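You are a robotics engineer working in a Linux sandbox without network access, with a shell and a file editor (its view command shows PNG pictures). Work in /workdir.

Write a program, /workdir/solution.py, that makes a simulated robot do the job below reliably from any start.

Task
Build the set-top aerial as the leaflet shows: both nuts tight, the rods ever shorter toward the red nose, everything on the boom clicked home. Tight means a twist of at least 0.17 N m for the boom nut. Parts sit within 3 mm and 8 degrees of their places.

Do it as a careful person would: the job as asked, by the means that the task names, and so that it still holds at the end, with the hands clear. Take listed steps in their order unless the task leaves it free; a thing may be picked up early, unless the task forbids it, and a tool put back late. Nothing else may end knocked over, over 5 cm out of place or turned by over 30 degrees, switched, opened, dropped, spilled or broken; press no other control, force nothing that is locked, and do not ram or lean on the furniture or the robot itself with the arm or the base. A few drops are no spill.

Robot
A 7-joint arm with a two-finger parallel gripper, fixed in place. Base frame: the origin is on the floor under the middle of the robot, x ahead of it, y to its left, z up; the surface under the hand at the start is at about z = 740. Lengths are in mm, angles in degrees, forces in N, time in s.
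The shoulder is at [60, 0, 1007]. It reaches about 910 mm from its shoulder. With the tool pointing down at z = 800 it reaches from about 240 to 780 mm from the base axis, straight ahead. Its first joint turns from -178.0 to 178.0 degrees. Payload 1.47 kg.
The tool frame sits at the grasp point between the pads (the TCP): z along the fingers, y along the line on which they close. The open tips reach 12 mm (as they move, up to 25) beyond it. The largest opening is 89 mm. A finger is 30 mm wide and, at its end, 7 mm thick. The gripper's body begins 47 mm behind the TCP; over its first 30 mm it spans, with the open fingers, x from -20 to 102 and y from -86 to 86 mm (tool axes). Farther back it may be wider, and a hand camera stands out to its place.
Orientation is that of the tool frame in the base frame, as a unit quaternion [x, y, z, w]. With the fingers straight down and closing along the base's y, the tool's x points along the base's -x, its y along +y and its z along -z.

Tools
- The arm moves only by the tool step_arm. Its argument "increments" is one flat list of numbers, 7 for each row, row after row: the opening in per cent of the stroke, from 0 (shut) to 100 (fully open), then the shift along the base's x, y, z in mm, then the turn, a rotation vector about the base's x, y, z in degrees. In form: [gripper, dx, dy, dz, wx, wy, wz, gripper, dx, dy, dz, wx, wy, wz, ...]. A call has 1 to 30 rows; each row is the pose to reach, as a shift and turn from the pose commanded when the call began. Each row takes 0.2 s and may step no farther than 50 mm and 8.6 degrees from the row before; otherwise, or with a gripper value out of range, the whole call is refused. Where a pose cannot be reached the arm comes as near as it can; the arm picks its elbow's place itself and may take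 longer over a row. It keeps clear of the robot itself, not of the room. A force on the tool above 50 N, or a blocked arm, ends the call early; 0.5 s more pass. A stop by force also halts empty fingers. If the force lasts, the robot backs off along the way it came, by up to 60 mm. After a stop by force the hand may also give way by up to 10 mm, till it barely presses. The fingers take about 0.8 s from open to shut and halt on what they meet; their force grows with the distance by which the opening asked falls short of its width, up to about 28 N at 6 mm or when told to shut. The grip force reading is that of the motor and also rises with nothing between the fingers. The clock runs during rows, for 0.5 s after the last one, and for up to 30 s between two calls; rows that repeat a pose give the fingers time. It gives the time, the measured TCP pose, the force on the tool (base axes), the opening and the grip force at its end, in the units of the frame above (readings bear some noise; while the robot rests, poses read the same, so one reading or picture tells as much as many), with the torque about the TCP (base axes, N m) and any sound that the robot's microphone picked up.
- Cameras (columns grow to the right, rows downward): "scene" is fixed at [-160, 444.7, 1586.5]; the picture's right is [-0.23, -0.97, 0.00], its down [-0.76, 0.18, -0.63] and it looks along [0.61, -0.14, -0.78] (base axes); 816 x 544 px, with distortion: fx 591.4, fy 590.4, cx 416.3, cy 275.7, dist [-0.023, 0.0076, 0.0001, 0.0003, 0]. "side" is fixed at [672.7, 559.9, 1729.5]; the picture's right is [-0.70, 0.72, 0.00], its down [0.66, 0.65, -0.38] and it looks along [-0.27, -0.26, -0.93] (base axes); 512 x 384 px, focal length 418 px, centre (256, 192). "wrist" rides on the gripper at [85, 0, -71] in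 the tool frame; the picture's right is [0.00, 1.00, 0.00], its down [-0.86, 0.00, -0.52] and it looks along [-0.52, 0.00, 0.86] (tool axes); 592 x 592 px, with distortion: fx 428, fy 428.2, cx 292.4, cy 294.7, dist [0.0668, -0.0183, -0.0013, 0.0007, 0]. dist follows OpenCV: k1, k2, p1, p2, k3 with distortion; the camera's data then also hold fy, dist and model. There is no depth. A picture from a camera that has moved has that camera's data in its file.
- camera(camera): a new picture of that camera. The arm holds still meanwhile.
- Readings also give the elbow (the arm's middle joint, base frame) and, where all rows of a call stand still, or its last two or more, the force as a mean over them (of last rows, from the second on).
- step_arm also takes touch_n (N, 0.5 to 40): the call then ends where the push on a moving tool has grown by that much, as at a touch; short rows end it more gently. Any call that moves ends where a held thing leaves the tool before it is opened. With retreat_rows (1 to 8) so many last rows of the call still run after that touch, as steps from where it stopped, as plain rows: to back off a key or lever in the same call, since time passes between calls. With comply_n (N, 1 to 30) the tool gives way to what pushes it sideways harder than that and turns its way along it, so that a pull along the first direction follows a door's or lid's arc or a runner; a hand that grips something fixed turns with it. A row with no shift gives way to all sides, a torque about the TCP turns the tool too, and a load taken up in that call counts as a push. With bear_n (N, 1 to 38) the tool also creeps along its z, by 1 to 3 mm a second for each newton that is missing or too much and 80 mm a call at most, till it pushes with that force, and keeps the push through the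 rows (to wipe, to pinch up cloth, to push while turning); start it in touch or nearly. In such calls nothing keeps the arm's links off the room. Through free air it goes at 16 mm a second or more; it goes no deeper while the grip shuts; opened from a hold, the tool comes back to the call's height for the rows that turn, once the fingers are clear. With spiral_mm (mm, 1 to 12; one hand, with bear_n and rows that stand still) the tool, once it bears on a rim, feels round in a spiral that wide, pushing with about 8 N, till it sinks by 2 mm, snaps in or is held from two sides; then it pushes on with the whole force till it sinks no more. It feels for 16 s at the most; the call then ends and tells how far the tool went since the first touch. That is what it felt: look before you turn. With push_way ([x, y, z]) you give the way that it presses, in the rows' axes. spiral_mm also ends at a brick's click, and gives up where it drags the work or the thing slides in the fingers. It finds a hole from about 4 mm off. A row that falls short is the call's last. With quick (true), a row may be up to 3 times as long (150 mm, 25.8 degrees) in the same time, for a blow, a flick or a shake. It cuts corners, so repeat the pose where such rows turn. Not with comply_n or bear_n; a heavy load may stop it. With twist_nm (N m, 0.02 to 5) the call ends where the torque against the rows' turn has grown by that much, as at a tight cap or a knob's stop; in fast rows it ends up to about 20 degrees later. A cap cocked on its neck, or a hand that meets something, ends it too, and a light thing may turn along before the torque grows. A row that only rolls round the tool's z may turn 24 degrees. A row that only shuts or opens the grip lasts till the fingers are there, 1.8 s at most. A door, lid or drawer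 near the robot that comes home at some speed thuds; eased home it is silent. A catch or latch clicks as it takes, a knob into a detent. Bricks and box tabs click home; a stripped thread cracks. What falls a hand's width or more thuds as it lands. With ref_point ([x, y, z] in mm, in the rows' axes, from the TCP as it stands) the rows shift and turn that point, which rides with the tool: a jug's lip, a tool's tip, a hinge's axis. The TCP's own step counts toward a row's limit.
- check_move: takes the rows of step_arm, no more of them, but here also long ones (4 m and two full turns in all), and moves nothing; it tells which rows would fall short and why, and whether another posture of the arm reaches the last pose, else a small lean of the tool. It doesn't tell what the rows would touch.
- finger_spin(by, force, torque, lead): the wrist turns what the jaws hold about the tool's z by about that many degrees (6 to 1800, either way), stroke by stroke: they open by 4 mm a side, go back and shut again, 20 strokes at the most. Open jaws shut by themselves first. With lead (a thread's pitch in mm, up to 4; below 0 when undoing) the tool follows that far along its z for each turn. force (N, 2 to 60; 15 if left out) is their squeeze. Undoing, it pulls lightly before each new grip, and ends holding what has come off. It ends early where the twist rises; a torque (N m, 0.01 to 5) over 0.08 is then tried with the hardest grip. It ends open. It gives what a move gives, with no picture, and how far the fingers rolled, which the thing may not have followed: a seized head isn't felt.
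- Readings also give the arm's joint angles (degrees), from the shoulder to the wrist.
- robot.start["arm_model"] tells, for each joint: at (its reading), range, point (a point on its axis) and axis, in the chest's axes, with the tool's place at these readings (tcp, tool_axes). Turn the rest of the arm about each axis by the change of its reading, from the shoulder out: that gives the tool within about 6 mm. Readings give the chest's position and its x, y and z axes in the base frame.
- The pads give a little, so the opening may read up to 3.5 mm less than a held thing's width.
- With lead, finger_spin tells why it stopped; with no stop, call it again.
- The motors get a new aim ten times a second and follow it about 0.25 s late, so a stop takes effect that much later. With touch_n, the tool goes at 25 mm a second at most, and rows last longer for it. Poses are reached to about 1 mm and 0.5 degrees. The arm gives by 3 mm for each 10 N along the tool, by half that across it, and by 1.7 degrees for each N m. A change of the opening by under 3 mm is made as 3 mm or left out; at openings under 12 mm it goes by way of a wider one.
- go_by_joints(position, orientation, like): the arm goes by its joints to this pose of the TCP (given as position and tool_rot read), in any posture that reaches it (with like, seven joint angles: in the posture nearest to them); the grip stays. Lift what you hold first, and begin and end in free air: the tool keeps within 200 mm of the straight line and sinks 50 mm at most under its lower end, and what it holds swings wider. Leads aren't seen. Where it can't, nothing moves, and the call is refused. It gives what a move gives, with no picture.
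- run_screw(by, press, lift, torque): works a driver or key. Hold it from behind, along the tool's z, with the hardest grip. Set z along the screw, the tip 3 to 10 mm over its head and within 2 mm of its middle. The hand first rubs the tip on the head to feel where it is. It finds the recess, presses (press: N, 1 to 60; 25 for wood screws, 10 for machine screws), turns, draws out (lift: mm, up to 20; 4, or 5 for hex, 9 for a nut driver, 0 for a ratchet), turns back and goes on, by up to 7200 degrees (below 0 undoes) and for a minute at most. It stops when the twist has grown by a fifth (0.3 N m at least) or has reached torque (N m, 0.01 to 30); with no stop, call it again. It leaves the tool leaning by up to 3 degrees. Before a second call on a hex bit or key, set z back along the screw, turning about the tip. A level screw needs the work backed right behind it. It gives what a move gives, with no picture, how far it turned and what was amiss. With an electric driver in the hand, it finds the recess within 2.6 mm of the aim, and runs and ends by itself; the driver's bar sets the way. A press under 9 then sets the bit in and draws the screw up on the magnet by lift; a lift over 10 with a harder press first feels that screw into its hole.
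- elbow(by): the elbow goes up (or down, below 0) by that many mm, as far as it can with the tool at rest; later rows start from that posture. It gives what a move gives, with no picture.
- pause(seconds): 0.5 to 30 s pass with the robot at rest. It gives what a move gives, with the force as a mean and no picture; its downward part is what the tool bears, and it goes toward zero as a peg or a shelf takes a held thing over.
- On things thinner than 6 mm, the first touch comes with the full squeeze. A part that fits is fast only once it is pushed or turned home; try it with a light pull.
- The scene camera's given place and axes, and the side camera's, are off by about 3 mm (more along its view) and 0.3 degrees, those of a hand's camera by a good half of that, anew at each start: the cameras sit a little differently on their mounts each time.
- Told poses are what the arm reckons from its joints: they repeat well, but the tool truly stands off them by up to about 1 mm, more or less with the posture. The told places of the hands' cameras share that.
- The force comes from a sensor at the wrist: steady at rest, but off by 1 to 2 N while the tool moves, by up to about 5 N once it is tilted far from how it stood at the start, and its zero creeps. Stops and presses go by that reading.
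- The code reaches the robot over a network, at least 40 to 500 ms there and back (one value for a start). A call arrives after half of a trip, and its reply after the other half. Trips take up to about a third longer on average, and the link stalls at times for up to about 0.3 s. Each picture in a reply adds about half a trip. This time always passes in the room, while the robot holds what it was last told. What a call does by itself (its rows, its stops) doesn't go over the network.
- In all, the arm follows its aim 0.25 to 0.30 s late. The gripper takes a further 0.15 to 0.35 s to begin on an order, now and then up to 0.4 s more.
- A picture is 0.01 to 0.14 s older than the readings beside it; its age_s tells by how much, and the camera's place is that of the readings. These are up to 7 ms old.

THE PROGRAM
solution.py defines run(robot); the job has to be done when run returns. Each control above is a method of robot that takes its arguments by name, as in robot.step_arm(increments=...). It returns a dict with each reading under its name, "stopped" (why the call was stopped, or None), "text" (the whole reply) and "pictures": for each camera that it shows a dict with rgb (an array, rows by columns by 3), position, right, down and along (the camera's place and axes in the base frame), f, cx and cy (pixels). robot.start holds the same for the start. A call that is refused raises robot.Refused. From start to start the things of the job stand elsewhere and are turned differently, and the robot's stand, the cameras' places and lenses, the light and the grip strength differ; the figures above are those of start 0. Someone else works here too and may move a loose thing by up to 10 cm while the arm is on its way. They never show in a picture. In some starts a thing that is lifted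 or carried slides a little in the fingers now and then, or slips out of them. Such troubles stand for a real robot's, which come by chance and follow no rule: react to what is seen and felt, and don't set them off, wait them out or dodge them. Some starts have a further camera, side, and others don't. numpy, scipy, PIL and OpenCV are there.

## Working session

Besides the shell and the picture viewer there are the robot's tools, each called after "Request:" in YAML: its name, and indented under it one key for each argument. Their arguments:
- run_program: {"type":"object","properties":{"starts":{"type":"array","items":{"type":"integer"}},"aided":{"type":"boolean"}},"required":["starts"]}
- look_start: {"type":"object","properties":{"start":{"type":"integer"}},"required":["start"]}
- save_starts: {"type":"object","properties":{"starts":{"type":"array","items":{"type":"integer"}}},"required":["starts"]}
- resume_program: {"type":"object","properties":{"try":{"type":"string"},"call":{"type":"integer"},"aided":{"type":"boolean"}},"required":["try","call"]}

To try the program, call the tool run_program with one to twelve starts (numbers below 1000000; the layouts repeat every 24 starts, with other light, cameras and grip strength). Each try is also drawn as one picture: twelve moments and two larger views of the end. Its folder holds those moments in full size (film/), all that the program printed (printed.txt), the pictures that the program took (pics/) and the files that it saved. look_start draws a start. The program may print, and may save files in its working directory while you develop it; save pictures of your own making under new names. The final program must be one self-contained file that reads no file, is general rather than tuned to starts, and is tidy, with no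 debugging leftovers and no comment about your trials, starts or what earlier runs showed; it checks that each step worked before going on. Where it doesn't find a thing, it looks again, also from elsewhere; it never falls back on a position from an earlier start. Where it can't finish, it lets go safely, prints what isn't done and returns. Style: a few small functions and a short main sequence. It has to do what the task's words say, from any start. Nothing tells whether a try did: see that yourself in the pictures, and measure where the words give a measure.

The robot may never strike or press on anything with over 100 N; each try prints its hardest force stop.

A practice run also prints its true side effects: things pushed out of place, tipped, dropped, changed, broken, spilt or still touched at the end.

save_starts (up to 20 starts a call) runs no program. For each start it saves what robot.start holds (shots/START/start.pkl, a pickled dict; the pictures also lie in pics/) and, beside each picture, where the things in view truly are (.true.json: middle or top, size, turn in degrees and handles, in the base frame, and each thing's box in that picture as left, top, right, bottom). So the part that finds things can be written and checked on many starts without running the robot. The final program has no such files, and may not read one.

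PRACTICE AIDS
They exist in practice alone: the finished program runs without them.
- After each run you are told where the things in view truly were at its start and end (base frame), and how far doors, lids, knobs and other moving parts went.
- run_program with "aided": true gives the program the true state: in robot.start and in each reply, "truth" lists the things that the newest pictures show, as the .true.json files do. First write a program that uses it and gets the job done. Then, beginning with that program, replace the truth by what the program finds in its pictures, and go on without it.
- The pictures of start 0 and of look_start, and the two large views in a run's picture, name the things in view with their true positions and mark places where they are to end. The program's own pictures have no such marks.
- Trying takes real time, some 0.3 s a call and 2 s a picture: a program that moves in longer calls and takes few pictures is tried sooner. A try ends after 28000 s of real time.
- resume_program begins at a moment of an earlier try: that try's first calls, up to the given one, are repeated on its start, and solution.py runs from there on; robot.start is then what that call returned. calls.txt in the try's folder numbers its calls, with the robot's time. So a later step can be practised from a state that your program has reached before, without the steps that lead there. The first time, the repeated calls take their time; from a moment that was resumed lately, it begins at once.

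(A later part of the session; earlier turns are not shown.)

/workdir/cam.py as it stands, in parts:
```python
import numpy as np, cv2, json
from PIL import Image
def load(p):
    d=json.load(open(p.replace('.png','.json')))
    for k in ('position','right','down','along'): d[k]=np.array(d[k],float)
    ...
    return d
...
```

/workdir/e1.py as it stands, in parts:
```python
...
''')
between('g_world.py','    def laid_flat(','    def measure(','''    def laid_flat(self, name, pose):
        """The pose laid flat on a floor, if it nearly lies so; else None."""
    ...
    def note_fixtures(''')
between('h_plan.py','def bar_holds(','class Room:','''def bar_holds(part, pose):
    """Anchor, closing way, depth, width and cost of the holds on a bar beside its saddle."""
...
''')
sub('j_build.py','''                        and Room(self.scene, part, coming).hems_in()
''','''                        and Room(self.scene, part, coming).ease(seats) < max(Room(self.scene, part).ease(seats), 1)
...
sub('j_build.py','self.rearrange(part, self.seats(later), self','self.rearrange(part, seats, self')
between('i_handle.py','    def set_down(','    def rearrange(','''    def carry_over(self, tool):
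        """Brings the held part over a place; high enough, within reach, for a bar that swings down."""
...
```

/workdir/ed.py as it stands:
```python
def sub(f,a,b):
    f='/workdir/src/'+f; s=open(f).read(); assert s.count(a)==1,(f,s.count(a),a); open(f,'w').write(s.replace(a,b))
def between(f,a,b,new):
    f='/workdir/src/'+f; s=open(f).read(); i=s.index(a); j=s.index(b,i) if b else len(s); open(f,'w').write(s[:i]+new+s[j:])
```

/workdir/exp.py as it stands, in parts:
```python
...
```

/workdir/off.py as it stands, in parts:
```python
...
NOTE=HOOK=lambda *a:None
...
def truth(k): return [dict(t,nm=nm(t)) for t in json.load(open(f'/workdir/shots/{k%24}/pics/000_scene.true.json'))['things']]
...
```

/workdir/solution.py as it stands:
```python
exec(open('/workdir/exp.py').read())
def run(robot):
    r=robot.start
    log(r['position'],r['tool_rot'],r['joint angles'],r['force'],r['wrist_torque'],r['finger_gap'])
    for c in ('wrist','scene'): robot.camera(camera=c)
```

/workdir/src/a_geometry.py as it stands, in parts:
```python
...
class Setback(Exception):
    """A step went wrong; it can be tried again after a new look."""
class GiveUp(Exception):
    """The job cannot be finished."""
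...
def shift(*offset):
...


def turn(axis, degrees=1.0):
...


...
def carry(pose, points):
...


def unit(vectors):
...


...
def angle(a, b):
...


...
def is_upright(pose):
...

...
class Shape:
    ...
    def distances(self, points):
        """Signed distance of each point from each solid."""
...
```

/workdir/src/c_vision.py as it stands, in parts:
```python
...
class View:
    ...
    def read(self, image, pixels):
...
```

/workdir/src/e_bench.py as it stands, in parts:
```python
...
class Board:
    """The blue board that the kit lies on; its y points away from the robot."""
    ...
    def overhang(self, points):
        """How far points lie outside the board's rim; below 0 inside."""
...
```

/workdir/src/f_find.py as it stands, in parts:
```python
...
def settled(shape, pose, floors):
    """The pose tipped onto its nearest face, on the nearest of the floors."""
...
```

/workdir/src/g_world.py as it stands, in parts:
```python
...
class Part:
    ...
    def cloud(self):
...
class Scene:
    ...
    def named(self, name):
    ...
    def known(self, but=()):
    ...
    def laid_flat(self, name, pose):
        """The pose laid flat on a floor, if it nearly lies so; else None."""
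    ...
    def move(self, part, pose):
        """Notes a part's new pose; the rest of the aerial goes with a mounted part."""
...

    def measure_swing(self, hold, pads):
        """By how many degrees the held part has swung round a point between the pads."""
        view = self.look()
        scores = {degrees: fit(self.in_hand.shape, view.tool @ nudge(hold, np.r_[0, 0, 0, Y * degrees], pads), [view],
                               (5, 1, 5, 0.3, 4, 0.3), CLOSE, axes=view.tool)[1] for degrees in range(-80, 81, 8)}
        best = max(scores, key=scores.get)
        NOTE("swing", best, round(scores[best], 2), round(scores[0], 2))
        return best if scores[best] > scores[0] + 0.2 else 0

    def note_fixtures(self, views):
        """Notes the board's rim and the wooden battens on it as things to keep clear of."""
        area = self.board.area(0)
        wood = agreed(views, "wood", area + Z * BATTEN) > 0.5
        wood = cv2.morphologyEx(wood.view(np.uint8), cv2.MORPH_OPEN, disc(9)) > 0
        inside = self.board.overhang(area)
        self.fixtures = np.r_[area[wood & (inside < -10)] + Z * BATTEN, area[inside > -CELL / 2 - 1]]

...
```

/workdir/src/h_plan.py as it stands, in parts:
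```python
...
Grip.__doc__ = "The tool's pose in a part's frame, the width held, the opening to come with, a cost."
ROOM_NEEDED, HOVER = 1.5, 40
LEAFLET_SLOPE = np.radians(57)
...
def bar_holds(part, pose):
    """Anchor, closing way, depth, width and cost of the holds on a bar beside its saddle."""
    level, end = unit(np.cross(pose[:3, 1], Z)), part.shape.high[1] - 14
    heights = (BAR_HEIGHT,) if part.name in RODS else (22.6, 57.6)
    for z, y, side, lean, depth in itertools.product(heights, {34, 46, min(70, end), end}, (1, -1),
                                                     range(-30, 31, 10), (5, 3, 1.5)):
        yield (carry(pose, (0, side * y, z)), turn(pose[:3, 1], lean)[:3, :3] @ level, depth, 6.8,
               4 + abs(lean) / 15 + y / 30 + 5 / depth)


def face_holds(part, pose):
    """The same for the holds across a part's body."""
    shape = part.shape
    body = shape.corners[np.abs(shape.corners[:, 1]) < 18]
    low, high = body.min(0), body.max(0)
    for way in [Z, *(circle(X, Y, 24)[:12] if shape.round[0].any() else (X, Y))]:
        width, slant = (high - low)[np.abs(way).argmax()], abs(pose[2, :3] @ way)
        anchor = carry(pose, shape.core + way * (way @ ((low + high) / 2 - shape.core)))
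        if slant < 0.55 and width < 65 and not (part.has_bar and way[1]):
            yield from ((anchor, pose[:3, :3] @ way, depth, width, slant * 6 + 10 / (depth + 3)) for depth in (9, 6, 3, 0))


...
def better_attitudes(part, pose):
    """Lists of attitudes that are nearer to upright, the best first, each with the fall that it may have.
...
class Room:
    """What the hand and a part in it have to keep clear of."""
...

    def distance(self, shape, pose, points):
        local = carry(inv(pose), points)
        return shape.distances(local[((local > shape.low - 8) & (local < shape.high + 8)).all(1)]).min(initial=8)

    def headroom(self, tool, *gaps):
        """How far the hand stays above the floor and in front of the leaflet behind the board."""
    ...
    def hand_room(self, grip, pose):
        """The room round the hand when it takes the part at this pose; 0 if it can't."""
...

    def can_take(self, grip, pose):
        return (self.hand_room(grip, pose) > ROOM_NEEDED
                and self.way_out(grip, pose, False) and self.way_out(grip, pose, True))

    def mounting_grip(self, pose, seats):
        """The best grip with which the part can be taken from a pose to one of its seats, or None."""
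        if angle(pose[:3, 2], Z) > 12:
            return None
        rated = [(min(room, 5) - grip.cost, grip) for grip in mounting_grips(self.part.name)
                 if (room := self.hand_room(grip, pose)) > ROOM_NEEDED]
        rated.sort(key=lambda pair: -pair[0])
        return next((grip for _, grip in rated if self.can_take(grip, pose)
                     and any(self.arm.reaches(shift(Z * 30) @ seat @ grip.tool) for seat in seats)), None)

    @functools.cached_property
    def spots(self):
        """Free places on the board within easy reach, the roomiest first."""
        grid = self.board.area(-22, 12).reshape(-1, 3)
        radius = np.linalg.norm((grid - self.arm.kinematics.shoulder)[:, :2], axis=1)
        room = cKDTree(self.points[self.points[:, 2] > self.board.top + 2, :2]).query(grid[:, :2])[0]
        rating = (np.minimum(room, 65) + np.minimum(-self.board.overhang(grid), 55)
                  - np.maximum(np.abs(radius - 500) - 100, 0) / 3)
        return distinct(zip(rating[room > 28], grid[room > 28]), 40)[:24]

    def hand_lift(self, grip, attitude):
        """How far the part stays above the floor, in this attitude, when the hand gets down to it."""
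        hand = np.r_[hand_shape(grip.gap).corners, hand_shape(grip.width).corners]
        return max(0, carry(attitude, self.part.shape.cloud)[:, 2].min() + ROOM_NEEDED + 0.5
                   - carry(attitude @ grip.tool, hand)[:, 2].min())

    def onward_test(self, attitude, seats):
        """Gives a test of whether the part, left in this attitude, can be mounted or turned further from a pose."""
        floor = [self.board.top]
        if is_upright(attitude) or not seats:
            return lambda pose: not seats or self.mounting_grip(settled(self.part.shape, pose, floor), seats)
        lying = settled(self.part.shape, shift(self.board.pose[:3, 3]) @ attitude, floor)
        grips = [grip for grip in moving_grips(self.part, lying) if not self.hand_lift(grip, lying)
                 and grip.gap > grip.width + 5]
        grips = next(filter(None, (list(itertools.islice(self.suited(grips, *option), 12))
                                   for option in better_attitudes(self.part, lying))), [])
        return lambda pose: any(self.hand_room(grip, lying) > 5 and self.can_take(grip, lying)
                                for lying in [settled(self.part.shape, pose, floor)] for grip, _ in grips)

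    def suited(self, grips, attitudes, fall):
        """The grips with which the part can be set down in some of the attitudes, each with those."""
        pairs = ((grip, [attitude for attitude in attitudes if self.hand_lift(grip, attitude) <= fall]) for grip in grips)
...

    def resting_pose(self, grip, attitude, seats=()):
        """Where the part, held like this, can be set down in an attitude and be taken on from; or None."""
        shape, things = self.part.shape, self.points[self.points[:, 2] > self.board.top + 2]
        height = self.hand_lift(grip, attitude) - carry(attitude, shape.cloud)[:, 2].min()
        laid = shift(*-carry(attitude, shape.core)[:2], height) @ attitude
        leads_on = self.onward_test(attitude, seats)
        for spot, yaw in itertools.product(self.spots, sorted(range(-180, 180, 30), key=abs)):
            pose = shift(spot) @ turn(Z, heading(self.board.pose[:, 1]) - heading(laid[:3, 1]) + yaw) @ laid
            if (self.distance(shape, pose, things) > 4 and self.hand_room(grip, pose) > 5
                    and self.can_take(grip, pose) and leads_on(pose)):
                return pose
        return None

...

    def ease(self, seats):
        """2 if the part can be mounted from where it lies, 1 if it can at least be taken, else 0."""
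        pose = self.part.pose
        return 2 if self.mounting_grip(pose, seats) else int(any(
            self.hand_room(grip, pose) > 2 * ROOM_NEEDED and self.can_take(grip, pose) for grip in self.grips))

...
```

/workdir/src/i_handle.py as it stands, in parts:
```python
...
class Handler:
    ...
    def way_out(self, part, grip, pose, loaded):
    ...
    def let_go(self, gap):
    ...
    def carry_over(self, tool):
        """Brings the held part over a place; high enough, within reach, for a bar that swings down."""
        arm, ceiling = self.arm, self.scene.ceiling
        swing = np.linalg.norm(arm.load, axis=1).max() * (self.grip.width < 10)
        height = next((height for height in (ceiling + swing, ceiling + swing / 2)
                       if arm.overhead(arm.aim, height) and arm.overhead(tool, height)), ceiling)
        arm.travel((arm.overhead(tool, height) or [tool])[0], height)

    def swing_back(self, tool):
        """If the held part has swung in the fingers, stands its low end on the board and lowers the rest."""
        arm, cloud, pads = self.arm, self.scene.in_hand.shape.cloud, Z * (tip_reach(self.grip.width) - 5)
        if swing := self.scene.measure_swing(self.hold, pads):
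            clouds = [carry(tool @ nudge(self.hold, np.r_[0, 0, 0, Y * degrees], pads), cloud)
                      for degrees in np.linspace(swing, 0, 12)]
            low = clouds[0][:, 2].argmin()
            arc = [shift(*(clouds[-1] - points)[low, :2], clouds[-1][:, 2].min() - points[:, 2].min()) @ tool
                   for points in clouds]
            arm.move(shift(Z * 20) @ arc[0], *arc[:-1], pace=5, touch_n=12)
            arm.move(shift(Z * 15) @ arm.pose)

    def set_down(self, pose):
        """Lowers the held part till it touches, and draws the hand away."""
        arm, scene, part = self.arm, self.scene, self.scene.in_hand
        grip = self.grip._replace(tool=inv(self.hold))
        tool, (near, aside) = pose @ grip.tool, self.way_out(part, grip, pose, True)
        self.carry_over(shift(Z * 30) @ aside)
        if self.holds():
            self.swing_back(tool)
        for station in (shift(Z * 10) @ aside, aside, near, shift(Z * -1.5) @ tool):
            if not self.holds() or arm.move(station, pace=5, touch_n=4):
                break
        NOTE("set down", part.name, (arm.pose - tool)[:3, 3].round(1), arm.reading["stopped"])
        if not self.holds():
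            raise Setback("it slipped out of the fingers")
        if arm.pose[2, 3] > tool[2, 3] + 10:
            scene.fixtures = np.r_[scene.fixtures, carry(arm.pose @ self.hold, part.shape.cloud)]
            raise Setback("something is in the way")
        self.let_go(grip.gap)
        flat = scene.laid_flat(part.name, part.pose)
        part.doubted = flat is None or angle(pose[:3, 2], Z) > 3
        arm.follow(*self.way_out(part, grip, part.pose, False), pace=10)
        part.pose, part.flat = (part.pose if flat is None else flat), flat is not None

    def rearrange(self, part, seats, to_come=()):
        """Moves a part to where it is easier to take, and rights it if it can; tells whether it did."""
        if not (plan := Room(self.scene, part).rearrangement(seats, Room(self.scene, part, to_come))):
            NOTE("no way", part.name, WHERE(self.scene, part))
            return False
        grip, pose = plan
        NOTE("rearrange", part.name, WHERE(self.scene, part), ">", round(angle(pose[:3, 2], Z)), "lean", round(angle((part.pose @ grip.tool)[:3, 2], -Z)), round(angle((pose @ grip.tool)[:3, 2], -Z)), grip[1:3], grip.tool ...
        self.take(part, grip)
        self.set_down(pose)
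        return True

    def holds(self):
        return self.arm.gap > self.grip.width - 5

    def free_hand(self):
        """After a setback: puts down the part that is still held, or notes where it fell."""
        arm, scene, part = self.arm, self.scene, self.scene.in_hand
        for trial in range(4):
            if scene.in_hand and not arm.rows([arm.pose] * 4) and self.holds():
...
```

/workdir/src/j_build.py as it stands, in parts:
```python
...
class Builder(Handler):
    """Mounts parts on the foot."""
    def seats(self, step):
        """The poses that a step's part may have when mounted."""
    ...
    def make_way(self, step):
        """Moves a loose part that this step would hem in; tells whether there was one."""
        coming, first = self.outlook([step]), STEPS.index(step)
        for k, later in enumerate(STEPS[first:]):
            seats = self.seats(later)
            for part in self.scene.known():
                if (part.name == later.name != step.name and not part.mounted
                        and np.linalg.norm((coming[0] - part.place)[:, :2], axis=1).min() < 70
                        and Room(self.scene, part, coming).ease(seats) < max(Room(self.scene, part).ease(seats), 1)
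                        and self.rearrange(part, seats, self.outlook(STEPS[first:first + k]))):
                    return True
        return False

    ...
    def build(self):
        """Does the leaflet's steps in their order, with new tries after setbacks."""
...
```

```bash
cd /workdir && cat > e2.py <<'E'
from ed import *
between('g_world.py','    def measure_swing(','    def note_fixtures(','')
between('i_handle.py','    def swing_back(','    def rearrange(','''    def trail(self, tool):
        """Draws a bar that has swung down in the fingers over the board, so that it comes level again."""
        arm, height = self.arm, self.arm.pose[2, 3] - tool[2, 3]
        heavy_side = unit(tool[:3, 0] * (1, 1, 0)) * np.sign(carry(self.hold, self.scene.in_hand.shape.middle)[0])
        arc = [shift(height * (heavy_side * (1 - np.sin(t)) + Z * np.cos(t))) @ tool for t in np.radians(range(0, 90, 8))]
        NOTE("trail", height)
        arm.move(shift(Z * 15) @ arm.pose, shift(Z * 15) @ arc[0], *arc, pace=5, touch_n=12)

    def set_down(self, pose):
        """Lowers the held part till it touches, and draws the hand away."""
        arm, scene, part = self.arm, self.scene, self.scene.in_hand
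        grip = self.grip._replace(tool=inv(self.hold))
        tool, (near, aside) = pose @ grip.tool, self.way_out(part, grip, pose, True)
        self.carry_over(shift(Z * 30) @ aside)
        self.check_hold()
        arm.move(aside, near, shift(Z * -1.5) @ tool, pace=5, touch_n=4)
        NOTE("set down", part.name, (arm.pose - tool)[:3, 3].round(1), arm.reading["stopped"])
        self.check_hold()
        unsure = angle(pose[:3, 2], Z) > 3 or arm.pose[2, 3] > tool[2, 3] + 3
        if arm.pose[2, 3] > tool[2, 3] + 10 and np.abs(arm.load).max() > 60:
            self.trail(tool)
        if arm.pose[2, 3] > tool[2, 3] + 20:
            scene.fixtures = np.r_[scene.fixtures, carry(pose, part.shape.cloud) + Z * 5]
            raise Setback("something is in the way")
        self.let_go(grip.gap)
        flat = scene.laid_flat(part.name, part.pose)
        part.doubted = unsure or flat is None
        arm.follow(*self.way_out(part, grip, part.pose, False), pace=10)
        part.pose, part.flat = (part.pose if flat is None else flat), flat is not None

''')
sub('i_handle.py','''        return self.arm.gap > self.grip.width - 5
''','''        return self.arm.gap > self.grip.width - 5

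    def check_hold(self):
        if not self.holds():
            raise Setback("it slipped out of the fingers")
''')
sub('j_build.py','''            if not self.holds():
                raise Setback("it slipped out of the fingers")
''','''            self.check_hold()
''')
E
python3 e2.py
cat > tp.py <<'E'
exec(open('off.py').read())
# offline planning of the whole build on the true layouts
def fake(k):
    st=pickle.load(open(f'shots/{k}/start.pkl','rb'))
    class R: start=st
    b=Builder(R); S=b.scene; T=truth(k)
    B=Board.__new__(Board); B.top=748; B.half=np.array([360,163.])
    slots={'rod 260':258,'rod 240':-222,'rod 220':334,'rod 200':-298,'rod 180':220,'rod 160':-336,'rod 140':-260,'rod 120':296}
    U=unit(np.array([1.,-1,0])); V=unit(np.array([1.,1,0]))
    c=np.median([np.array(t['centre'])-U*slots[t['nm']]-V*27 for t in T if t['nm'] in slots],0)
    B.pose=shift(c[0],c[1],0)@turn(Z,-45); S.board=B
    area=B.area(0); loc=carry(inv(B.pose),area)
    vb=carry(inv(B.pose),next(t['centre'] for t in T if t['nm']=='boom'))[1]
    S.fixtures=np.r_[area[(np.abs(np.abs(loc[...,0])-128)<6)&(np.abs(loc[...,1]-vb)<23)]+Z*8,area[B.overhang(area)>-2.5]]
    S.named('foot')[0].pose=B.pose@shift(0,27,748)
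    for t in T:
        p=next(p for p in S.named(t['nm']) if p.pose is None)
        p.pose=shift(t['centre'])@turn(Z,t['yaw'])@turn(Y,t['tilt']*SIGN)@shift(-p.shape.middle)
        if p.name!='boom':
            p.pose=shift(Z*(t['foot_top_z'][0] if t['tilt'] in(0,90) else p.cloud[:,2].min())-Z*p.cloud[:,2].min())@p.pose
    return b
SIGN=-1 if '-m' in sys.argv else 1
def simulate(b,out):
    S=b.scene; st={}
    def take(part,grip): st.update(part=part,grip=grip,t=time.time())
    def set_down(pose):
        p,g=st['part'],st['grip']; a=(p.pose@g.tool)[:3,2]; c=(pose@g.tool)[:3,2]
        out.append(f"{p.name}{'*' if g.width<10 else ''} {angle(p.pose[:3,2],Z):.0f}>{angle(pose[:3,2],Z):.0f} L{angle(a,-Z):.0f}>{angle(c,-Z):.0f} @{carry(inv(S.board.pose),pose[:3,3])[:2].round().astype(int)}")
        p.pose=settled(p.shape,pose,[748])
    def finish(step,part):
        part.pose=b.seats(step)[0]; part.mounted=True
        if step.name=='boom': out.append('BOOM')
        if st['grip'].cost>1: out.append(f"{part.name}:c{st['grip'].cost:.0f}")
    b.take=take; b.set_down=set_down; b.insert=lambda s:None; b.finish=finish
    def locate(name):
        if any(p.doubted for p in S.parts):
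            p=next(p for p in S.parts if p.doubted); raise GiveUp(f'FAIL {p.name} tilt {angle(p.pose[:3,2],Z):.0f} at {carry(inv(S.board.pose),p.place).round()}')
        return [p for p in S.named(name) if not p.mounted]
    b.locate=locate
    try: b.build()
    except GiveUp as e: out.append(str(e))
if __name__=='__main__':
  for k in [int(a) for a in sys.argv[1:] if a[0]!='-']:
    out=[]; t=time.time(); simulate(fake(k),out)
    print(k,f'{time.time()-t:.0f}s',' | '.join(out),flush=True)
E
export OPENBLAS_NUM_THREADS=1; (python3 tp.py $(seq 0 2 22) > v/tp0.txt 2>&1 &) ; timeout 560 python3 tp.py $(seq 1 2 23) > v/tp1.txt 2>&1; sleep 5; sort -n v/tp0.txt v/tp1.txt
```

```text
0 7s rod 240 0>0 L0>0 @[-242 -105] | BOOM | box 90>8 L15>67 @[-77 -69] | rod 180* 90>15 L20>55 @[-295 -105]
1 10s rod 240 0>0 L0>0 @[-254 -105] | rod 180 0>0 L0>0 @[190 -45] | BOOM | nut 0>0 L15>15 @[ -50 -105] | box 100>0 L30>70 @[ -50 -105] | reflector 0>0 L15>15 @[ -50 -105] | rod 160* 90>15 L20>55 @[-306 -107]
2 16s rod 240 0>0 L0>0 @[-254 -117] | rod 180 0>0 L0>0 @[214 -57] | BOOM | reflector* 0>0 L10>10 @[ -50 -105] | rod 220 0>0 L15>15 @[  22 -105] | rod 200 0>0 L15>15 @[  58 -105] | rod 160 0>0 L15>15 @[ 202 -105] | rod 140 0>0 L15>15 @[ 202 -105]
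3 17s rod 240 0>0 L0>0 @[-254 -105] | rod 180 0>0 L0>0 @[ 322 -117] | BOOM | lid 0>0 L0>0 @[ -50 -105] | box 90>90 L15>15 @[ 13 -93] | box 90>0 L30>60 @[  34 -105] | rod 220* 175>114 L10>51 @[216 -97] | rod 220* 90>8 L30>52 @[ 204 -106] | rod 160* 90>8 L30>52 @[-304 -105]
4 11s rod 240 0>0 L0>0 @[-254 -105] | rod 180 0>0 L0>0 @[214 -21] | BOOM | nut 0>0 L15>15 @[-50 -81] | box 101>101 L11>11 @[ -74 -105] | box 90>0 L30>60 @[ -50 -105] | reflector 0>0 L15>15 @[ -50 -105]
5 29s rod 180 0>0 L0>0 @[202 -33] | BOOM | box 90>90 L0>0 @[ -75 -105] | box 90>0 L30>60 @[ -50 -105] | reflector* 0>0 L0>0 @[ -50 -105] | rod 240* 90>90 L15>15 @[-11 -90] | rod 240* 90>15 L20>55 @[ 279 -105] | rod 160* 71>0 L20>51 @[-302 -105]
6 9s rod 240 0>0 L0>0 @[-254 -105] | BOOM | rod 180 90>90 L0>0 @[-308 -105] | rod 180* 90>8 L30>52 @[ 203 -107]
7 10s rod 180 0>0 L0>0 @[214 -21] | BOOM | box 77>0 L15>62 @[ -50 -105] | lid 0>0 L15>15 @[ -50 -105] | rod 240* 90>15 L20>55 @[-242 -110]
8 26s nut 0>0 L0>0 @[-170  -45] | rod 240 0>0 L0>0 @[-254 -105] | rod 180 0>0 L0>0 @[202 -33] | BOOM | boom:c2 | box 90>90 L15>15 @[ -87 -105] | box 90>0 L30>60 @[ -62 -105] | rod 160* 114>102 L18>26 @[187 -96] | rod 160* 90>8 L33>54 @[ 200 -105]
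9 11s nut 0>0 L0>0 @[166 -57] | rod 240 0>0 L0>0 @[-254 -105] | rod 180 0>0 L0>0 @[202  87] | BOOM | FAIL nut tilt 0 at [184. 150. 756.]
10 29s nut 0>0 L0>0 @[-170  -45] | rod 240 0>0 L0>0 @[-326 -129] | rod 180 0>0 L0>0 @[190 -45] | BOOM | box 100>100 L0>0 @[ -74 -105] | box 90>0 L30>60 @[ -50 -105] | rod 160* 90>15 L20>55 @[ 204 -101] | rod 140 90>90 L0>0 @[-320 -105] | rod 140* 90>15 L20>55 @[-306 -107]
11 8s box 90>8 L15>67 @[-269 -107] | rod 240 0>0 L0>0 @[ 322 -141] | rod 180 0>0 L0>0 @[202  87] | BOOM | rod 160* 90>15 L20>55 @[-307 -105]
12 23s rod 240 0>0 L0>0 @[-302 -105] | rod 180 0>0 L0>0 @[190 -45] | BOOM | nut 0>0 L15>15 @[-206  -93] | rod 220 115>90 L25>0 @[-320 -105] | rod 220* 90>8 L30>52 @[-304 -105] | rod 200* 90>8 L30>52 @[-304 -106] | rod 160* 90>15 L41>52 @[-300 -109]
13 7s rod 240 0>0 L0>0 @[-254 -105] | rod 180 0>0 L0>0 @[190 -45] | BOOM | box 90>90 L0>0 @[ -75 -105] | box 90>0 L30>60 @[ -50 -105]
14 7s rod 240 0>0 L0>0 @[-254 -105] | BOOM | boom:c2 | box 90>8 L15>67 @[ -53 -105] | rod 220* 90>8 L30>52 @[  21 -107] | rod 180* 90>15 L20>55 @[-290 -110]
15 19s nut 0>0 L0>0 @[-170  -45] | rod 240 0>0 L0>0 @[-314  -69] | rod 180 0>0 L0>0 @[190 -45] | BOOM | rod 200* 90>90 L0>0 @[214 117] | rod 200* 90>15 L20>55 @[ 300 -109] | rod 160* 90>15 L20>55 @[ 214 -100] | rod 140* 90>15 L20>55 @[-306 -107]
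16 20s nut 0>0 L0>0 @[ 322 -117] | rod 240 0>0 L0>0 @[-254 -105] | rod 180 0>0 L0>0 @[190 -45] | BOOM | rod 220* 90>15 L20>55 @[  24 -109]
17 19s rod 240 0>0 L0>0 @[-254 -105] | rod 180 0>0 L0>0 @[190 -45] | BOOM | boom:c2 | nut 0>0 L15>15 @[ 70 -69] | box 90>90 L15>15 @[ 45 -69] | box 90>0 L30>60 @[ 70 -69] | reflector* 0>0 L10>10 @[ -50 -105]
18 13s rod 240 0>0 L0>0 @[-290 -105] | rod 180 0>0 L0>0 @[190 -45] | BOOM | box 109>90 L0>19 @[-231 -105] | box 90>0 L30>60 @[-206 -105] | rod 200 90>90 L0>0 @[-308 -105] | rod 200* 90>8 L30>52 @[-292 -105]
19 26s nut 0>0 L0>0 @[-170  -45] | rod 240 0>0 L0>0 @[-254 -105] | rod 180 0>0 L0>0 @[190 -45] | BOOM | nut 0>0 L15>15 @[-182  -93] | reflector 0>0 L15>15 @[ -50 -105] | rod 220* 90>15 L20>55 @[  24 -109] | rod 160* 90>15 L20>55 @[-306 -107]
20 16s nut 0>0 L0>0 @[-170  -45] | rod 240 0>0 L0>0 @[-254 -105] | rod 180 0>0 L0>0 @[190 -45] | BOOM | box 102>0 L30>72 @[ -50 -105]
21 17s nut 0>0 L0>0 @[-170  -45] | rod 240 0>0 L0>0 @[-254 -105] | rod 180 0>0 L0>0 @[190 -45] | BOOM | rod 160* 90>8 L30>52 @[-304 -105]
23 7s rod 240 0>0 L0>0 @[-254 -105] | rod 180 0>0 L0>0 @[190  87] | BOOM | rod 260:c3
```

```bash
cd /workdir && cat v/tp0.txt | tail -1; cat > e3.py <<'E'
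from ed import *
between('h_plan.py','    def ease(',None,'''    def hems_in(self):
        """Whether the part can't be taken with room to spare; by its middle, if it stands upright."""
        pose = self.part.pose
        return not any(self.can_take(grip, pose, AMPLE_ROOM) for grip in self.grips
                       if not is_upright(pose) or grip.cost < OFF_CENTRE / 2)

    def rearrangement(self, seats, later):
        """A grip, and a pose to set the part down in, that bring it closer to being mountable; or None."""
        pose = self.part.pose
        unturned = [([shift(-pose[:3, 3]) @ pose], 2)] * (not is_upright(pose))
        for room, (attitudes, fall) in itertools.product((AMPLE_ROOM, ROOM_NEEDED), [*better_attitudes(self.part, pose), *unturned]):
            takeable = (pair for pair in self.suited(self.grips, attitudes, fall) if self.can_take(pair[0], pose, room))
            for grip, choice in itertools.islice(takeable, 6):
                for attitude in choice:
                    if (rest := later.resting_pose(grip, attitude, seats, 6 * room)) is not None:
                        return grip, rest
        return None


''')
sub('h_plan.py','ROOM_NEEDED, HOVER = 1.5, 40','ROOM_NEEDED, AMPLE_ROOM, HOVER, OFF_CENTRE = 1.5, 4, 40, 20')
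sub('h_plan.py','               4 + abs(lean)','               OFF_CENTRE + abs(lean)')
sub('h_plan.py','''    shape = part.shape
    body =''','''    shape = part.shape
    if part.name == "reflector" and is_upright(pose):
        yield carry(pose, (0, 0, 57.6)), pose[:3, 0], 20, 6.8, 0
    body =''')
sub('h_plan.py','''    def can_take(self, grip, pose):
        return (self.hand_room(grip, pose) > ROOM_NEEDED
''','''    def can_take(self, grip, pose, room=ROOM_NEEDED):
        return (self.hand_room(grip, pose) > room
''')
sub('h_plan.py','''any(self.hand_room(grip, lying) > 5 and self.can_take(grip, lying)
''','''any(self.can_take(grip, lying, AMPLE_ROOM + 2)
''')
sub('h_plan.py','''    def resting_pose(self, grip, attitude, seats=()):''','''    def resting_pose(self, grip, attitude, seats=(), berth=8):''')
sub('h_plan.py','''            if (self.distance(shape, pose, things) > 4 and self.hand_room(grip, pose) > 5
                    and self.can_take(grip, pose) and leads_on(pose)):''','''            if (self.distance(shape, pose, things) > 4 and self.distance(shape, pose, self.loose, berth + 1) > berth
                    and self.can_take(grip, pose, AMPLE_ROOM) and leads_on(pose)):''')
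sub('h_plan.py','''
    def distance(self, shape, pose, points):
        local = carry(inv(pose), points)
        return shape.distances(local[((local > shape.low - 8) & (local < shape.high + 8)).all(1)]).min(initial=8)
''','''        self.loose = np.concatenate([np.zeros((0, 3)), *(other.cloud for other in scene.known([part]) if not other.mounted)])

    def distance(self, shape, pose, points, most=8):
        local = carry(inv(pose), points)
        return shape.distances(local[((local > shape.low - most) & (local < shape.high + most)).all(1)]).min(initial=most)
''')
sub('j_build.py','''Room(self.scene, part, coming).ease(seats) < max(Room(self.scene, part).ease(seats), 1)''','''Room(self.scene, part, coming).hems_in()''')
sub('j_build.py','''            seats = self.seats(later)
''','')
sub('j_build.py','self.rearrange(part, seats, self.outl','self.rearrange(part, self.seats(later), self.outl')
sub('i_handle.py','(self.grip.width < 10)','(self.grip.cost > OFF_CENTRE / 2)')
E
python3 e3.py
cat > tpall.sh <<'E'
export OPENBLAS_NUM_THREADS=1; timeout 560 python3 tp.py $(seq 0 2 22) $1 > v/tp0.txt 2>&1 & timeout 560 python3 tp.py $(seq 1 2 23) $1 > v/tp1.txt 2>&1; wait; sort -n v/tp0.txt v/tp1.txt | sed 's/  */ /g; s/\[ /[/g; s/ 0>0//g; s/rod //g'
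E
bash tpall.sh
```

```text
22 14s rod 240 0>0 L0>0 @[-254 -105] | BOOM | box 101>101 L0>0 @[-74 -81] | box 90>0 L30>60 @[-50 -81] | rod 180* 90>15 L20>55 @[-307 -105] | rod 160 90>90 L0>0 @[-320 -105] | rod 160* 90>15 L20>55 @[-307 -105]
0 12s box 90>90 L0>0 @[-111 -69] | 260* L0>0 @[250 -45] | 240* L0>0 @[-242 -105] | BOOM | box 90>0 L30>60 @[-50 -105] | 180* 90>15 L20>55 @[206 -103]
1 13s 260* L0>0 @[298 -141] | 240* L0>0 @[-254 -105] | BOOM | nut L15>15 @[-50 -105] | box 100>100 L0>0 @[-74 -105] | box 90>0 L30>60 @[-50 -105] | reflector L15>15 @[-50 -105] | 180 L45>45 @[202 -105] | 160* 90>15 L20>55 @[-306 -107]
2 19s 260* L0>0 @[-290 -141] | 240* L0>0 @[298 -141] | 180 L0>0 @[238 -33] | BOOM | reflector* L10>10 @[-50 -105] | 220* L0>0 @[22 -105] | 200* L0>0 @[58 -105] | 160 L15>15 @[202 -105] | 140 L15>15 @[202 -105]
3 17s box 90>90 L0>0 @[297 -117] | 260* L0>0 @[-50 -57] | 240* L0>0 @[-254 -105] | 180 L0>0 @[226 -45] | BOOM | box 90>0 L30>60 @[298 -105] | lid L15>15 @[298 -105] | 220* 175>114 L10>51 @[312 -113] | 220* 90>8 L30>52 @[300 -106] | 160* 90>8 L30>52 @[-304 -105]
4 14s 260* L0>0 @[-326 -129] | 240* L0>0 @[298 -141] | BOOM | nut L15>15 @[-230 -105] | box 101>101 L11>11 @[-254 -105] | box 90>0 L30>60 @[-230 -105] | reflector L15>15 @[-50 -105] | 180 L45>45 @[-290 -105]
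5 22s 260* L0>0 @[298 -141] | BOOM | box 90>90 L0>0 @[-75 -105] | box 90>0 L30>60 @[-50 -105] | reflector* L0>0 @[-50 -105] | 240* 90>90 L15>15 @[-11 -90] | 240* 90>15 L20>55 @[72 -73] | 180 L45>45 @[-302 -105] | 160* 71>0 L20>51 @[-302 -105]
6 13s 260* L0>0 @[214 99] | 240* L0>0 @[-254 -105] | BOOM | 180 90>90 L0>0 @[-290 -123] | 180* 90>15 L20>55 @[-290 -110]
7 11s 260* L0>0 @[298 -141] | 180 L0>0 @[238 -21] | BOOM | box 77>0 L15>62 @[-50 -105] | lid L30>30 @[-50 -105] | 240* 90>15 L20>55 @[-242 -110]
8 39s nut L0>0 @[-170 -45] | 260* L0>0 @[-302 -129] | 240* L0>0 @[298 -141] | 180 L0>0 @[226 -45] | BOOM | boom:c2 | box 90>90 L30>30 @[-231 -105] | box 90>0 L30>60 @[-206 -105] | 160* 114>102 L18>26 @[187 -96] | 160* 90>15 L20>55 @[204 -101]
9 24s 260* L0>0 @[-302 -129] | 240* L0>0 @[298 -141] | 180 L0>0 @[226 -45] | BOOM | nut L15>15 @[-50 -105] | box 90>90 L0>0 @[-231 -105] | box 90>0 L30>60 @[-206 -105] | 160 L15>15 @[202 -105]
10 29s nut L0>0 @[-170 -45] | 260* L0>0 @[-326 -129] | 180 L0>0 @[262 -105] | BOOM | box 100>100 L10>10 @[-74 -105] | box 90>0 L30>60 @[-50 -105] | 240 L45>45 @[-2 -105] | 160* 90>15 L20>55 @[204 -101] | 140 90>90 L0>0 @[-320 -105] | 140* 90>15 L20>55 @[-306 -107]
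11 11s box 90>8 L15>67 @[-173 -47] | 260* L0>0 @[298 -141] | 240* L0>0 @[-278 -141] | 180 L0>0 @[226 87] | BOOM | 160* 90>15 L20>55 @[-307 -105]
12 24s 260* L0>0 @[-302 -105] | 240* L0>0 @[250 -141] | 180 L0>0 @[238 51] | BOOM | nut L15>15 @[-206 -93] | 220 115>90 L25>0 @[-320 -105] | 220* 90>8 L30>52 @[-304 -105] | 200* 90>8 L30>52 @[-302 -107] | 160 90>90 L15>15 @[-320 -105] | 160* 90>15 L20>55 @[-306 -107]
13 13s 260* L0>0 @[-326 -129] | 240* L0>0 @[178 75] | 180 L0>0 @[262 -105] | BOOM | box 90>90 L0>0 @[-255 -105] | box 90>0 L30>60 @[-230 -105]
14 12s 260* L0>0 @[262 -105] | 240* L0>0 @[-254 -105] | BOOM | boom:c2 | box 90>90 L0>0 @[-75 -105] | box 90>0 L30>60 @[-50 -105] | 220* 90>8 L30>52 @[21 -107] | 180* 90>15 L20>55 @[-290 -110]
15 29s 260* L0>0 @[-326 -129] | 180 L0>0 @[262 -105] | BOOM | nut L15>15 @[190 -57] | 240 L45>45 @[-2 -93] | 200* 90>90 L0>0 @[172 -57] | 200* 90>15 L20>55 @[171 111] | 160* 90>15 L20>55 @[214 -100] | 140* 90>15 L20>55 @[-306 -107]
16 19s nut L0>0 @[322 -117] | 260* L0>0 @[-326 -129] | 240 L0>0 @[250 -105] | 180 L15>15 @[214 99] | BOOM | 220* 90>15 L20>55 @[24 -109]
17 18s 260* L0>0 @[-326 -129] | 240* L0>0 @[298 -141] | BOOM | boom:c2 | nut L15>15 @[-230 -105] | box 90>90 L15>15 @[-255 -105] | box 90>0 L30>60 @[-230 -105] | reflector* L10>10 @[-50 -105] | 180 L45>45 @[-290 -105]
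18 15s 260* L0>0 @[-326 -129] | 240* L0>0 @[298 -141] | 180 L0>0 @[226 -45] | BOOM | box 109>90 L0>19 @[-255 -105] | box 90>0 L30>60 @[-230 -105] | 200* 90>90 L10>10 @[-290 -87] | 200* 90>8 L33>54 @[296 -104]
19 26s nut L0>0 @[-170 -45] | 260 L0>0 @[274 -105] | 240* L0>0 @[-254 -105] | BOOM | nut L15>15 @[190 -105] | reflector L15>15 @[-50 -105] | 220* 90>15 L20>55 @[24 -109] | 180 L45>45 @[202 -105] | 160* 90>15 L20>55 @[-306 -107]
20 24s 260* L0>0 @[-326 -129] | 240* L0>0 @[298 -141] | 180 L0>0 @[226 -45] | BOOM | nut L15>15 @[-230 -105] | box 102>0 L30>72 @[-50 -105]
21 16s nut L0>0 @[-170 -45] | 260* L0>0 @[178 87] | 240* L0>0 @[-254 -105] | 180 L0>0 @[262 -105] | BOOM | 160* 90>15 L20>55 @[-307 -105]
22 12s 260* L0>0 @[-326 -129] | 240* L0>0 @[298 -141] | BOOM | box 101>101 L0>0 @[-254 -105] | box 90>0 L30>60 @[-230 -105] | 180* 90>15 L20>55 @[-304 -109] | 160 90>90 L15>15 @[-320 -105] | 160* 90>15 L20>55 @[-307 -105]
23 9s 260* L0>0 @[-326 -129] | 240* L0>0 @[310 -141] | BOOM | 180 L45>45 @[-290 -105]
```

```bash
cd /workdir && cat > e4.py <<'E'
from ed import *
between('h_plan.py','    def hems_in(',None,'''    @functools.cached_property
    def best_grips(self):
        """An upright part is best taken by its middle; one that has tipped over may need any grip."""
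        return [grip for grip in self.grips if grip.cost < OFF_CENTRE / 2 or not is_upright(self.part.pose)]

    def hems_in(self, seats):
        pose = self.part.pose
        return not (self.mounting_grip(pose, seats) or any(self.can_take(grip, pose, 2.5) for grip in self.best_grips))

    def rearrangement(self, seats, later):
        """A grip, and a pose to set the part down in, that bring it closer to being mountable; or None."""
        pose = self.part.pose
        options = [*better_attitudes(self.part, pose), *[([shift(-pose[:3, 3]) @ pose], 2)] * (not is_upright(pose))]
        demands = ((self.best_grips, AMPLE_ROOM, 25), (self.best_grips, ROOM_NEEDED, 25), (self.grips, ROOM_NEEDED, 6))
        for (grips, room, berth), (attitudes, fall) in itertools.product(demands, options):
            takeable = (pair for pair in self.suited(grips, attitudes, fall) if self.can_take(pair[0], pose, room))
            for grip, choice in itertools.islice(takeable, 6):
                for attitude in choice:
                    if (rest := later.resting_pose(grip, attitude, seats, berth)) is not None:
                        return grip, rest
        return None


''')
sub('j_build.py','.hems_in()','.hems_in(self.seats(later))')
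E
python3 e4.py; bash tpall.sh
```

```text
0 7s 240 L0>0 @[-326 -129] | BOOM | box 90>8 L15>67 @[-53 -105] | 180* 90>15 L20>55 @[206 -103]
1 16s BOOM | nut L15>15 @[-50 -105] | box 100>100 L0>0 @[-74 -105] | box 90>0 L30>60 @[-50 -105] | 240 L45>45 @[-2 -105] | reflector L15>15 @[58 -69] | 180 L45>45 @[202 -105] | 160* 90>15 L20>55 @[-306 -107]
2 23s 180 L0>0 @[-290 -141] | BOOM | 240 L45>45 @[-2 -105] | reflector* L10>10 @[190 -105] | 220 L15>15 @[22 -105] | 200 L15>15 @[58 -105] | 160 L15>15 @[202 -105] | 140 L15>15 @[202 -105]
3 17s 240 L0>0 @[-254 -105] | 180 L0>0 @[118 111] | BOOM | box 90>90 L15>15 @[-71 -93] | box 90>0 L30>60 @[-50 -105] | lid L15>15 @[-50 -105] | 220* 175>114 L10>51 @[216 -97] | 220* 90>8 L30>52 @[204 -106] | 160* 90>8 L30>52 @[-304 -105]
4 16s BOOM | nut L15>15 @[-50 -81] | box 101>101 L11>11 @[-74 -105] | box 90>0 L30>60 @[-50 -105] | 240 L45>45 @[-2 -105] | reflector L15>15 @[-230 -105] | 180 L45>45 @[-290 -105]
5 22s BOOM | box 90>90 L0>0 @[-75 -105] | box 90>0 L30>60 @[-50 -105] | reflector* L0>0 @[-50 -105] | 240* 90>90 L15>15 @[-11 -90] | 240* 90>15 L20>55 @[72 -73] | 180 L45>45 @[-302 -105] | 160* 71>0 L20>51 @[-302 -105]
6 11s BOOM | 240 L45>45 @[-2 -81] | 180 90>90 L0>0 @[-290 -123] | 180* 90>15 L20>55 @[-290 -110]
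7 9s 180 L0>0 @[214 75] | BOOM | box 77>0 L15>62 @[-50 -105] | lid L30>30 @[-50 -105] | 240* 90>15 L20>55 @[204 -101]
8 43s nut L0>0 @[-170 -45] | 180 L0>0 @[190 99] | BOOM | boom:c2 | box 90>90 L30>30 @[202 -36] | box 90>0 L30>60 @[190 -57] | 240 L45>45 @[-2 -105] | 160* 114>102 L18>26 @[187 -96] | 160* 90>15 L20>55 @[204 -101]
9 24s 180 L0>0 @[-302 -129] | BOOM | nut L15>15 @[-50 -105] | box 90>90 L0>0 @[-75 -105] | box 90>0 L30>60 @[-50 -105] | 240 L45>45 @[-2 -105] | 160 L15>15 @[202 -105]
10 35s nut L0>0 @[-170 -45] | 180 L0>0 @[-326 -129] | BOOM | box 100>100 L10>10 @[-74 -105] | box 90>0 L30>60 @[-50 -105] | 240 L45>45 @[-2 -105] | 160* 90>15 L20>55 @[204 -101] | 140 90>90 L0>0 @[-320 -105] | 140* 90>15 L20>55 @[-306 -107]
11 9s box 90>8 L15>67 @[-173 -47] | 240 L0>0 @[322 -141] | 180 L0>0 @[-278 -141] | BOOM | 160* 90>15 L20>55 @[-307 -105]
12 24s 180 L0>0 @[-302 -105] | BOOM | nut L15>15 @[190 -57] | 240 L45>45 @[22 -105] | 220 115>90 L25>0 @[13 -120] | 220* 90>15 L20>55 @[204 -101] | 200* 90>8 L30>52 @[200 -105] | 160 90>90 L15>15 @[-320 -105] | 160* 90>15 L20>55 @[-306 -107]
13 14s 180 L0>0 @[190 99] | BOOM | box 90>90 L0>0 @[-75 -105] | box 90>0 L30>60 @[-50 -105] | 240 L45>45 @[-2 -105]
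14 14s BOOM | boom:c2 | box 90>90 L0>0 @[-75 -105] | box 90>0 L30>60 @[-50 -105] | 240 L45>45 @[-2 -105] | 220* 90>8 L30>52 @[21 -107] | 180* 90>15 L20>55 @[-290 -110]
15 25s 180 L0>0 @[-326 -129] | BOOM | nut L15>15 @[190 -57] | 240 L45>45 @[-2 -93] | 200* 90>90 L0>0 @[196 -105] | 200* 90>8 L30>52 @[212 -105] | 160* 90>15 L20>55 @[214 -100] | 140* 90>15 L20>55 @[-306 -107]
16 23s 240 L0>0 @[-254 -105] | BOOM | nut L0>0 @[46 -105] | 220* 90>15 L20>55 @[24 -109] | 180 L45>45 @[-290 -105]
17 22s BOOM | boom:c2 | nut L15>15 @[70 -69] | box 90>90 L15>15 @[45 -69] | box 90>0 L30>60 @[70 -69] | 240 L45>45 @[-2 -105] | reflector* L10>10 @[-230 -105] | 180 L45>45 @[-290 -105]
18 19s 180 L0>0 @[-326 -129] | BOOM | box 109>90 L0>19 @[-75 -105] | box 90>0 L30>60 @[-50 -105] | 240 L45>45 @[-2 -105] | 200* 90>90 L10>10 @[49 -120] | 200* 90>15 L20>55 @[204 -101]
19 26s nut L0>0 @[-170 -45] | BOOM | nut L15>15 @[190 -105] | 240 L45>45 @[-2 -105] | reflector L15>15 @[58 -69] | 220* 90>15 L20>55 @[24 -109] | 180 L45>45 @[202 -105] | 160* 90>15 L20>55 @[-306 -107]
20 22s 180 L0>0 @[-326 -129] | BOOM | nut L15>15 @[-50 -105] | box 102>0 L30>72 @[190 -57] | 240 L45>45 @[-2 -105]
21 15s nut L0>0 @[-170 -45] | 240 L0>0 @[-254 -105] | 180 L0>0 @[190 99] | BOOM | 160* 90>15 L20>55 @[-307 -105]
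22 11s 240 L0>0 @[-254 -105] | BOOM | box 101>101 L0>0 @[-74 -81] | box 90>0 L30>60 @[-50 -81] | 180* 90>15 L20>55 @[-304 -109] | 160 90>90 L15>15 @[-320 -105] | 160* 90>15 L20>55 @[-307 -105]
23 7s 240 L0>0 @[-254 -105] | BOOM | 180 L45>45 @[-290 -105]
```

```bash
cd /workdir && echo "exec(open('/workdir/dev.py').read())" > solution.py
```

```text
(no output)
```

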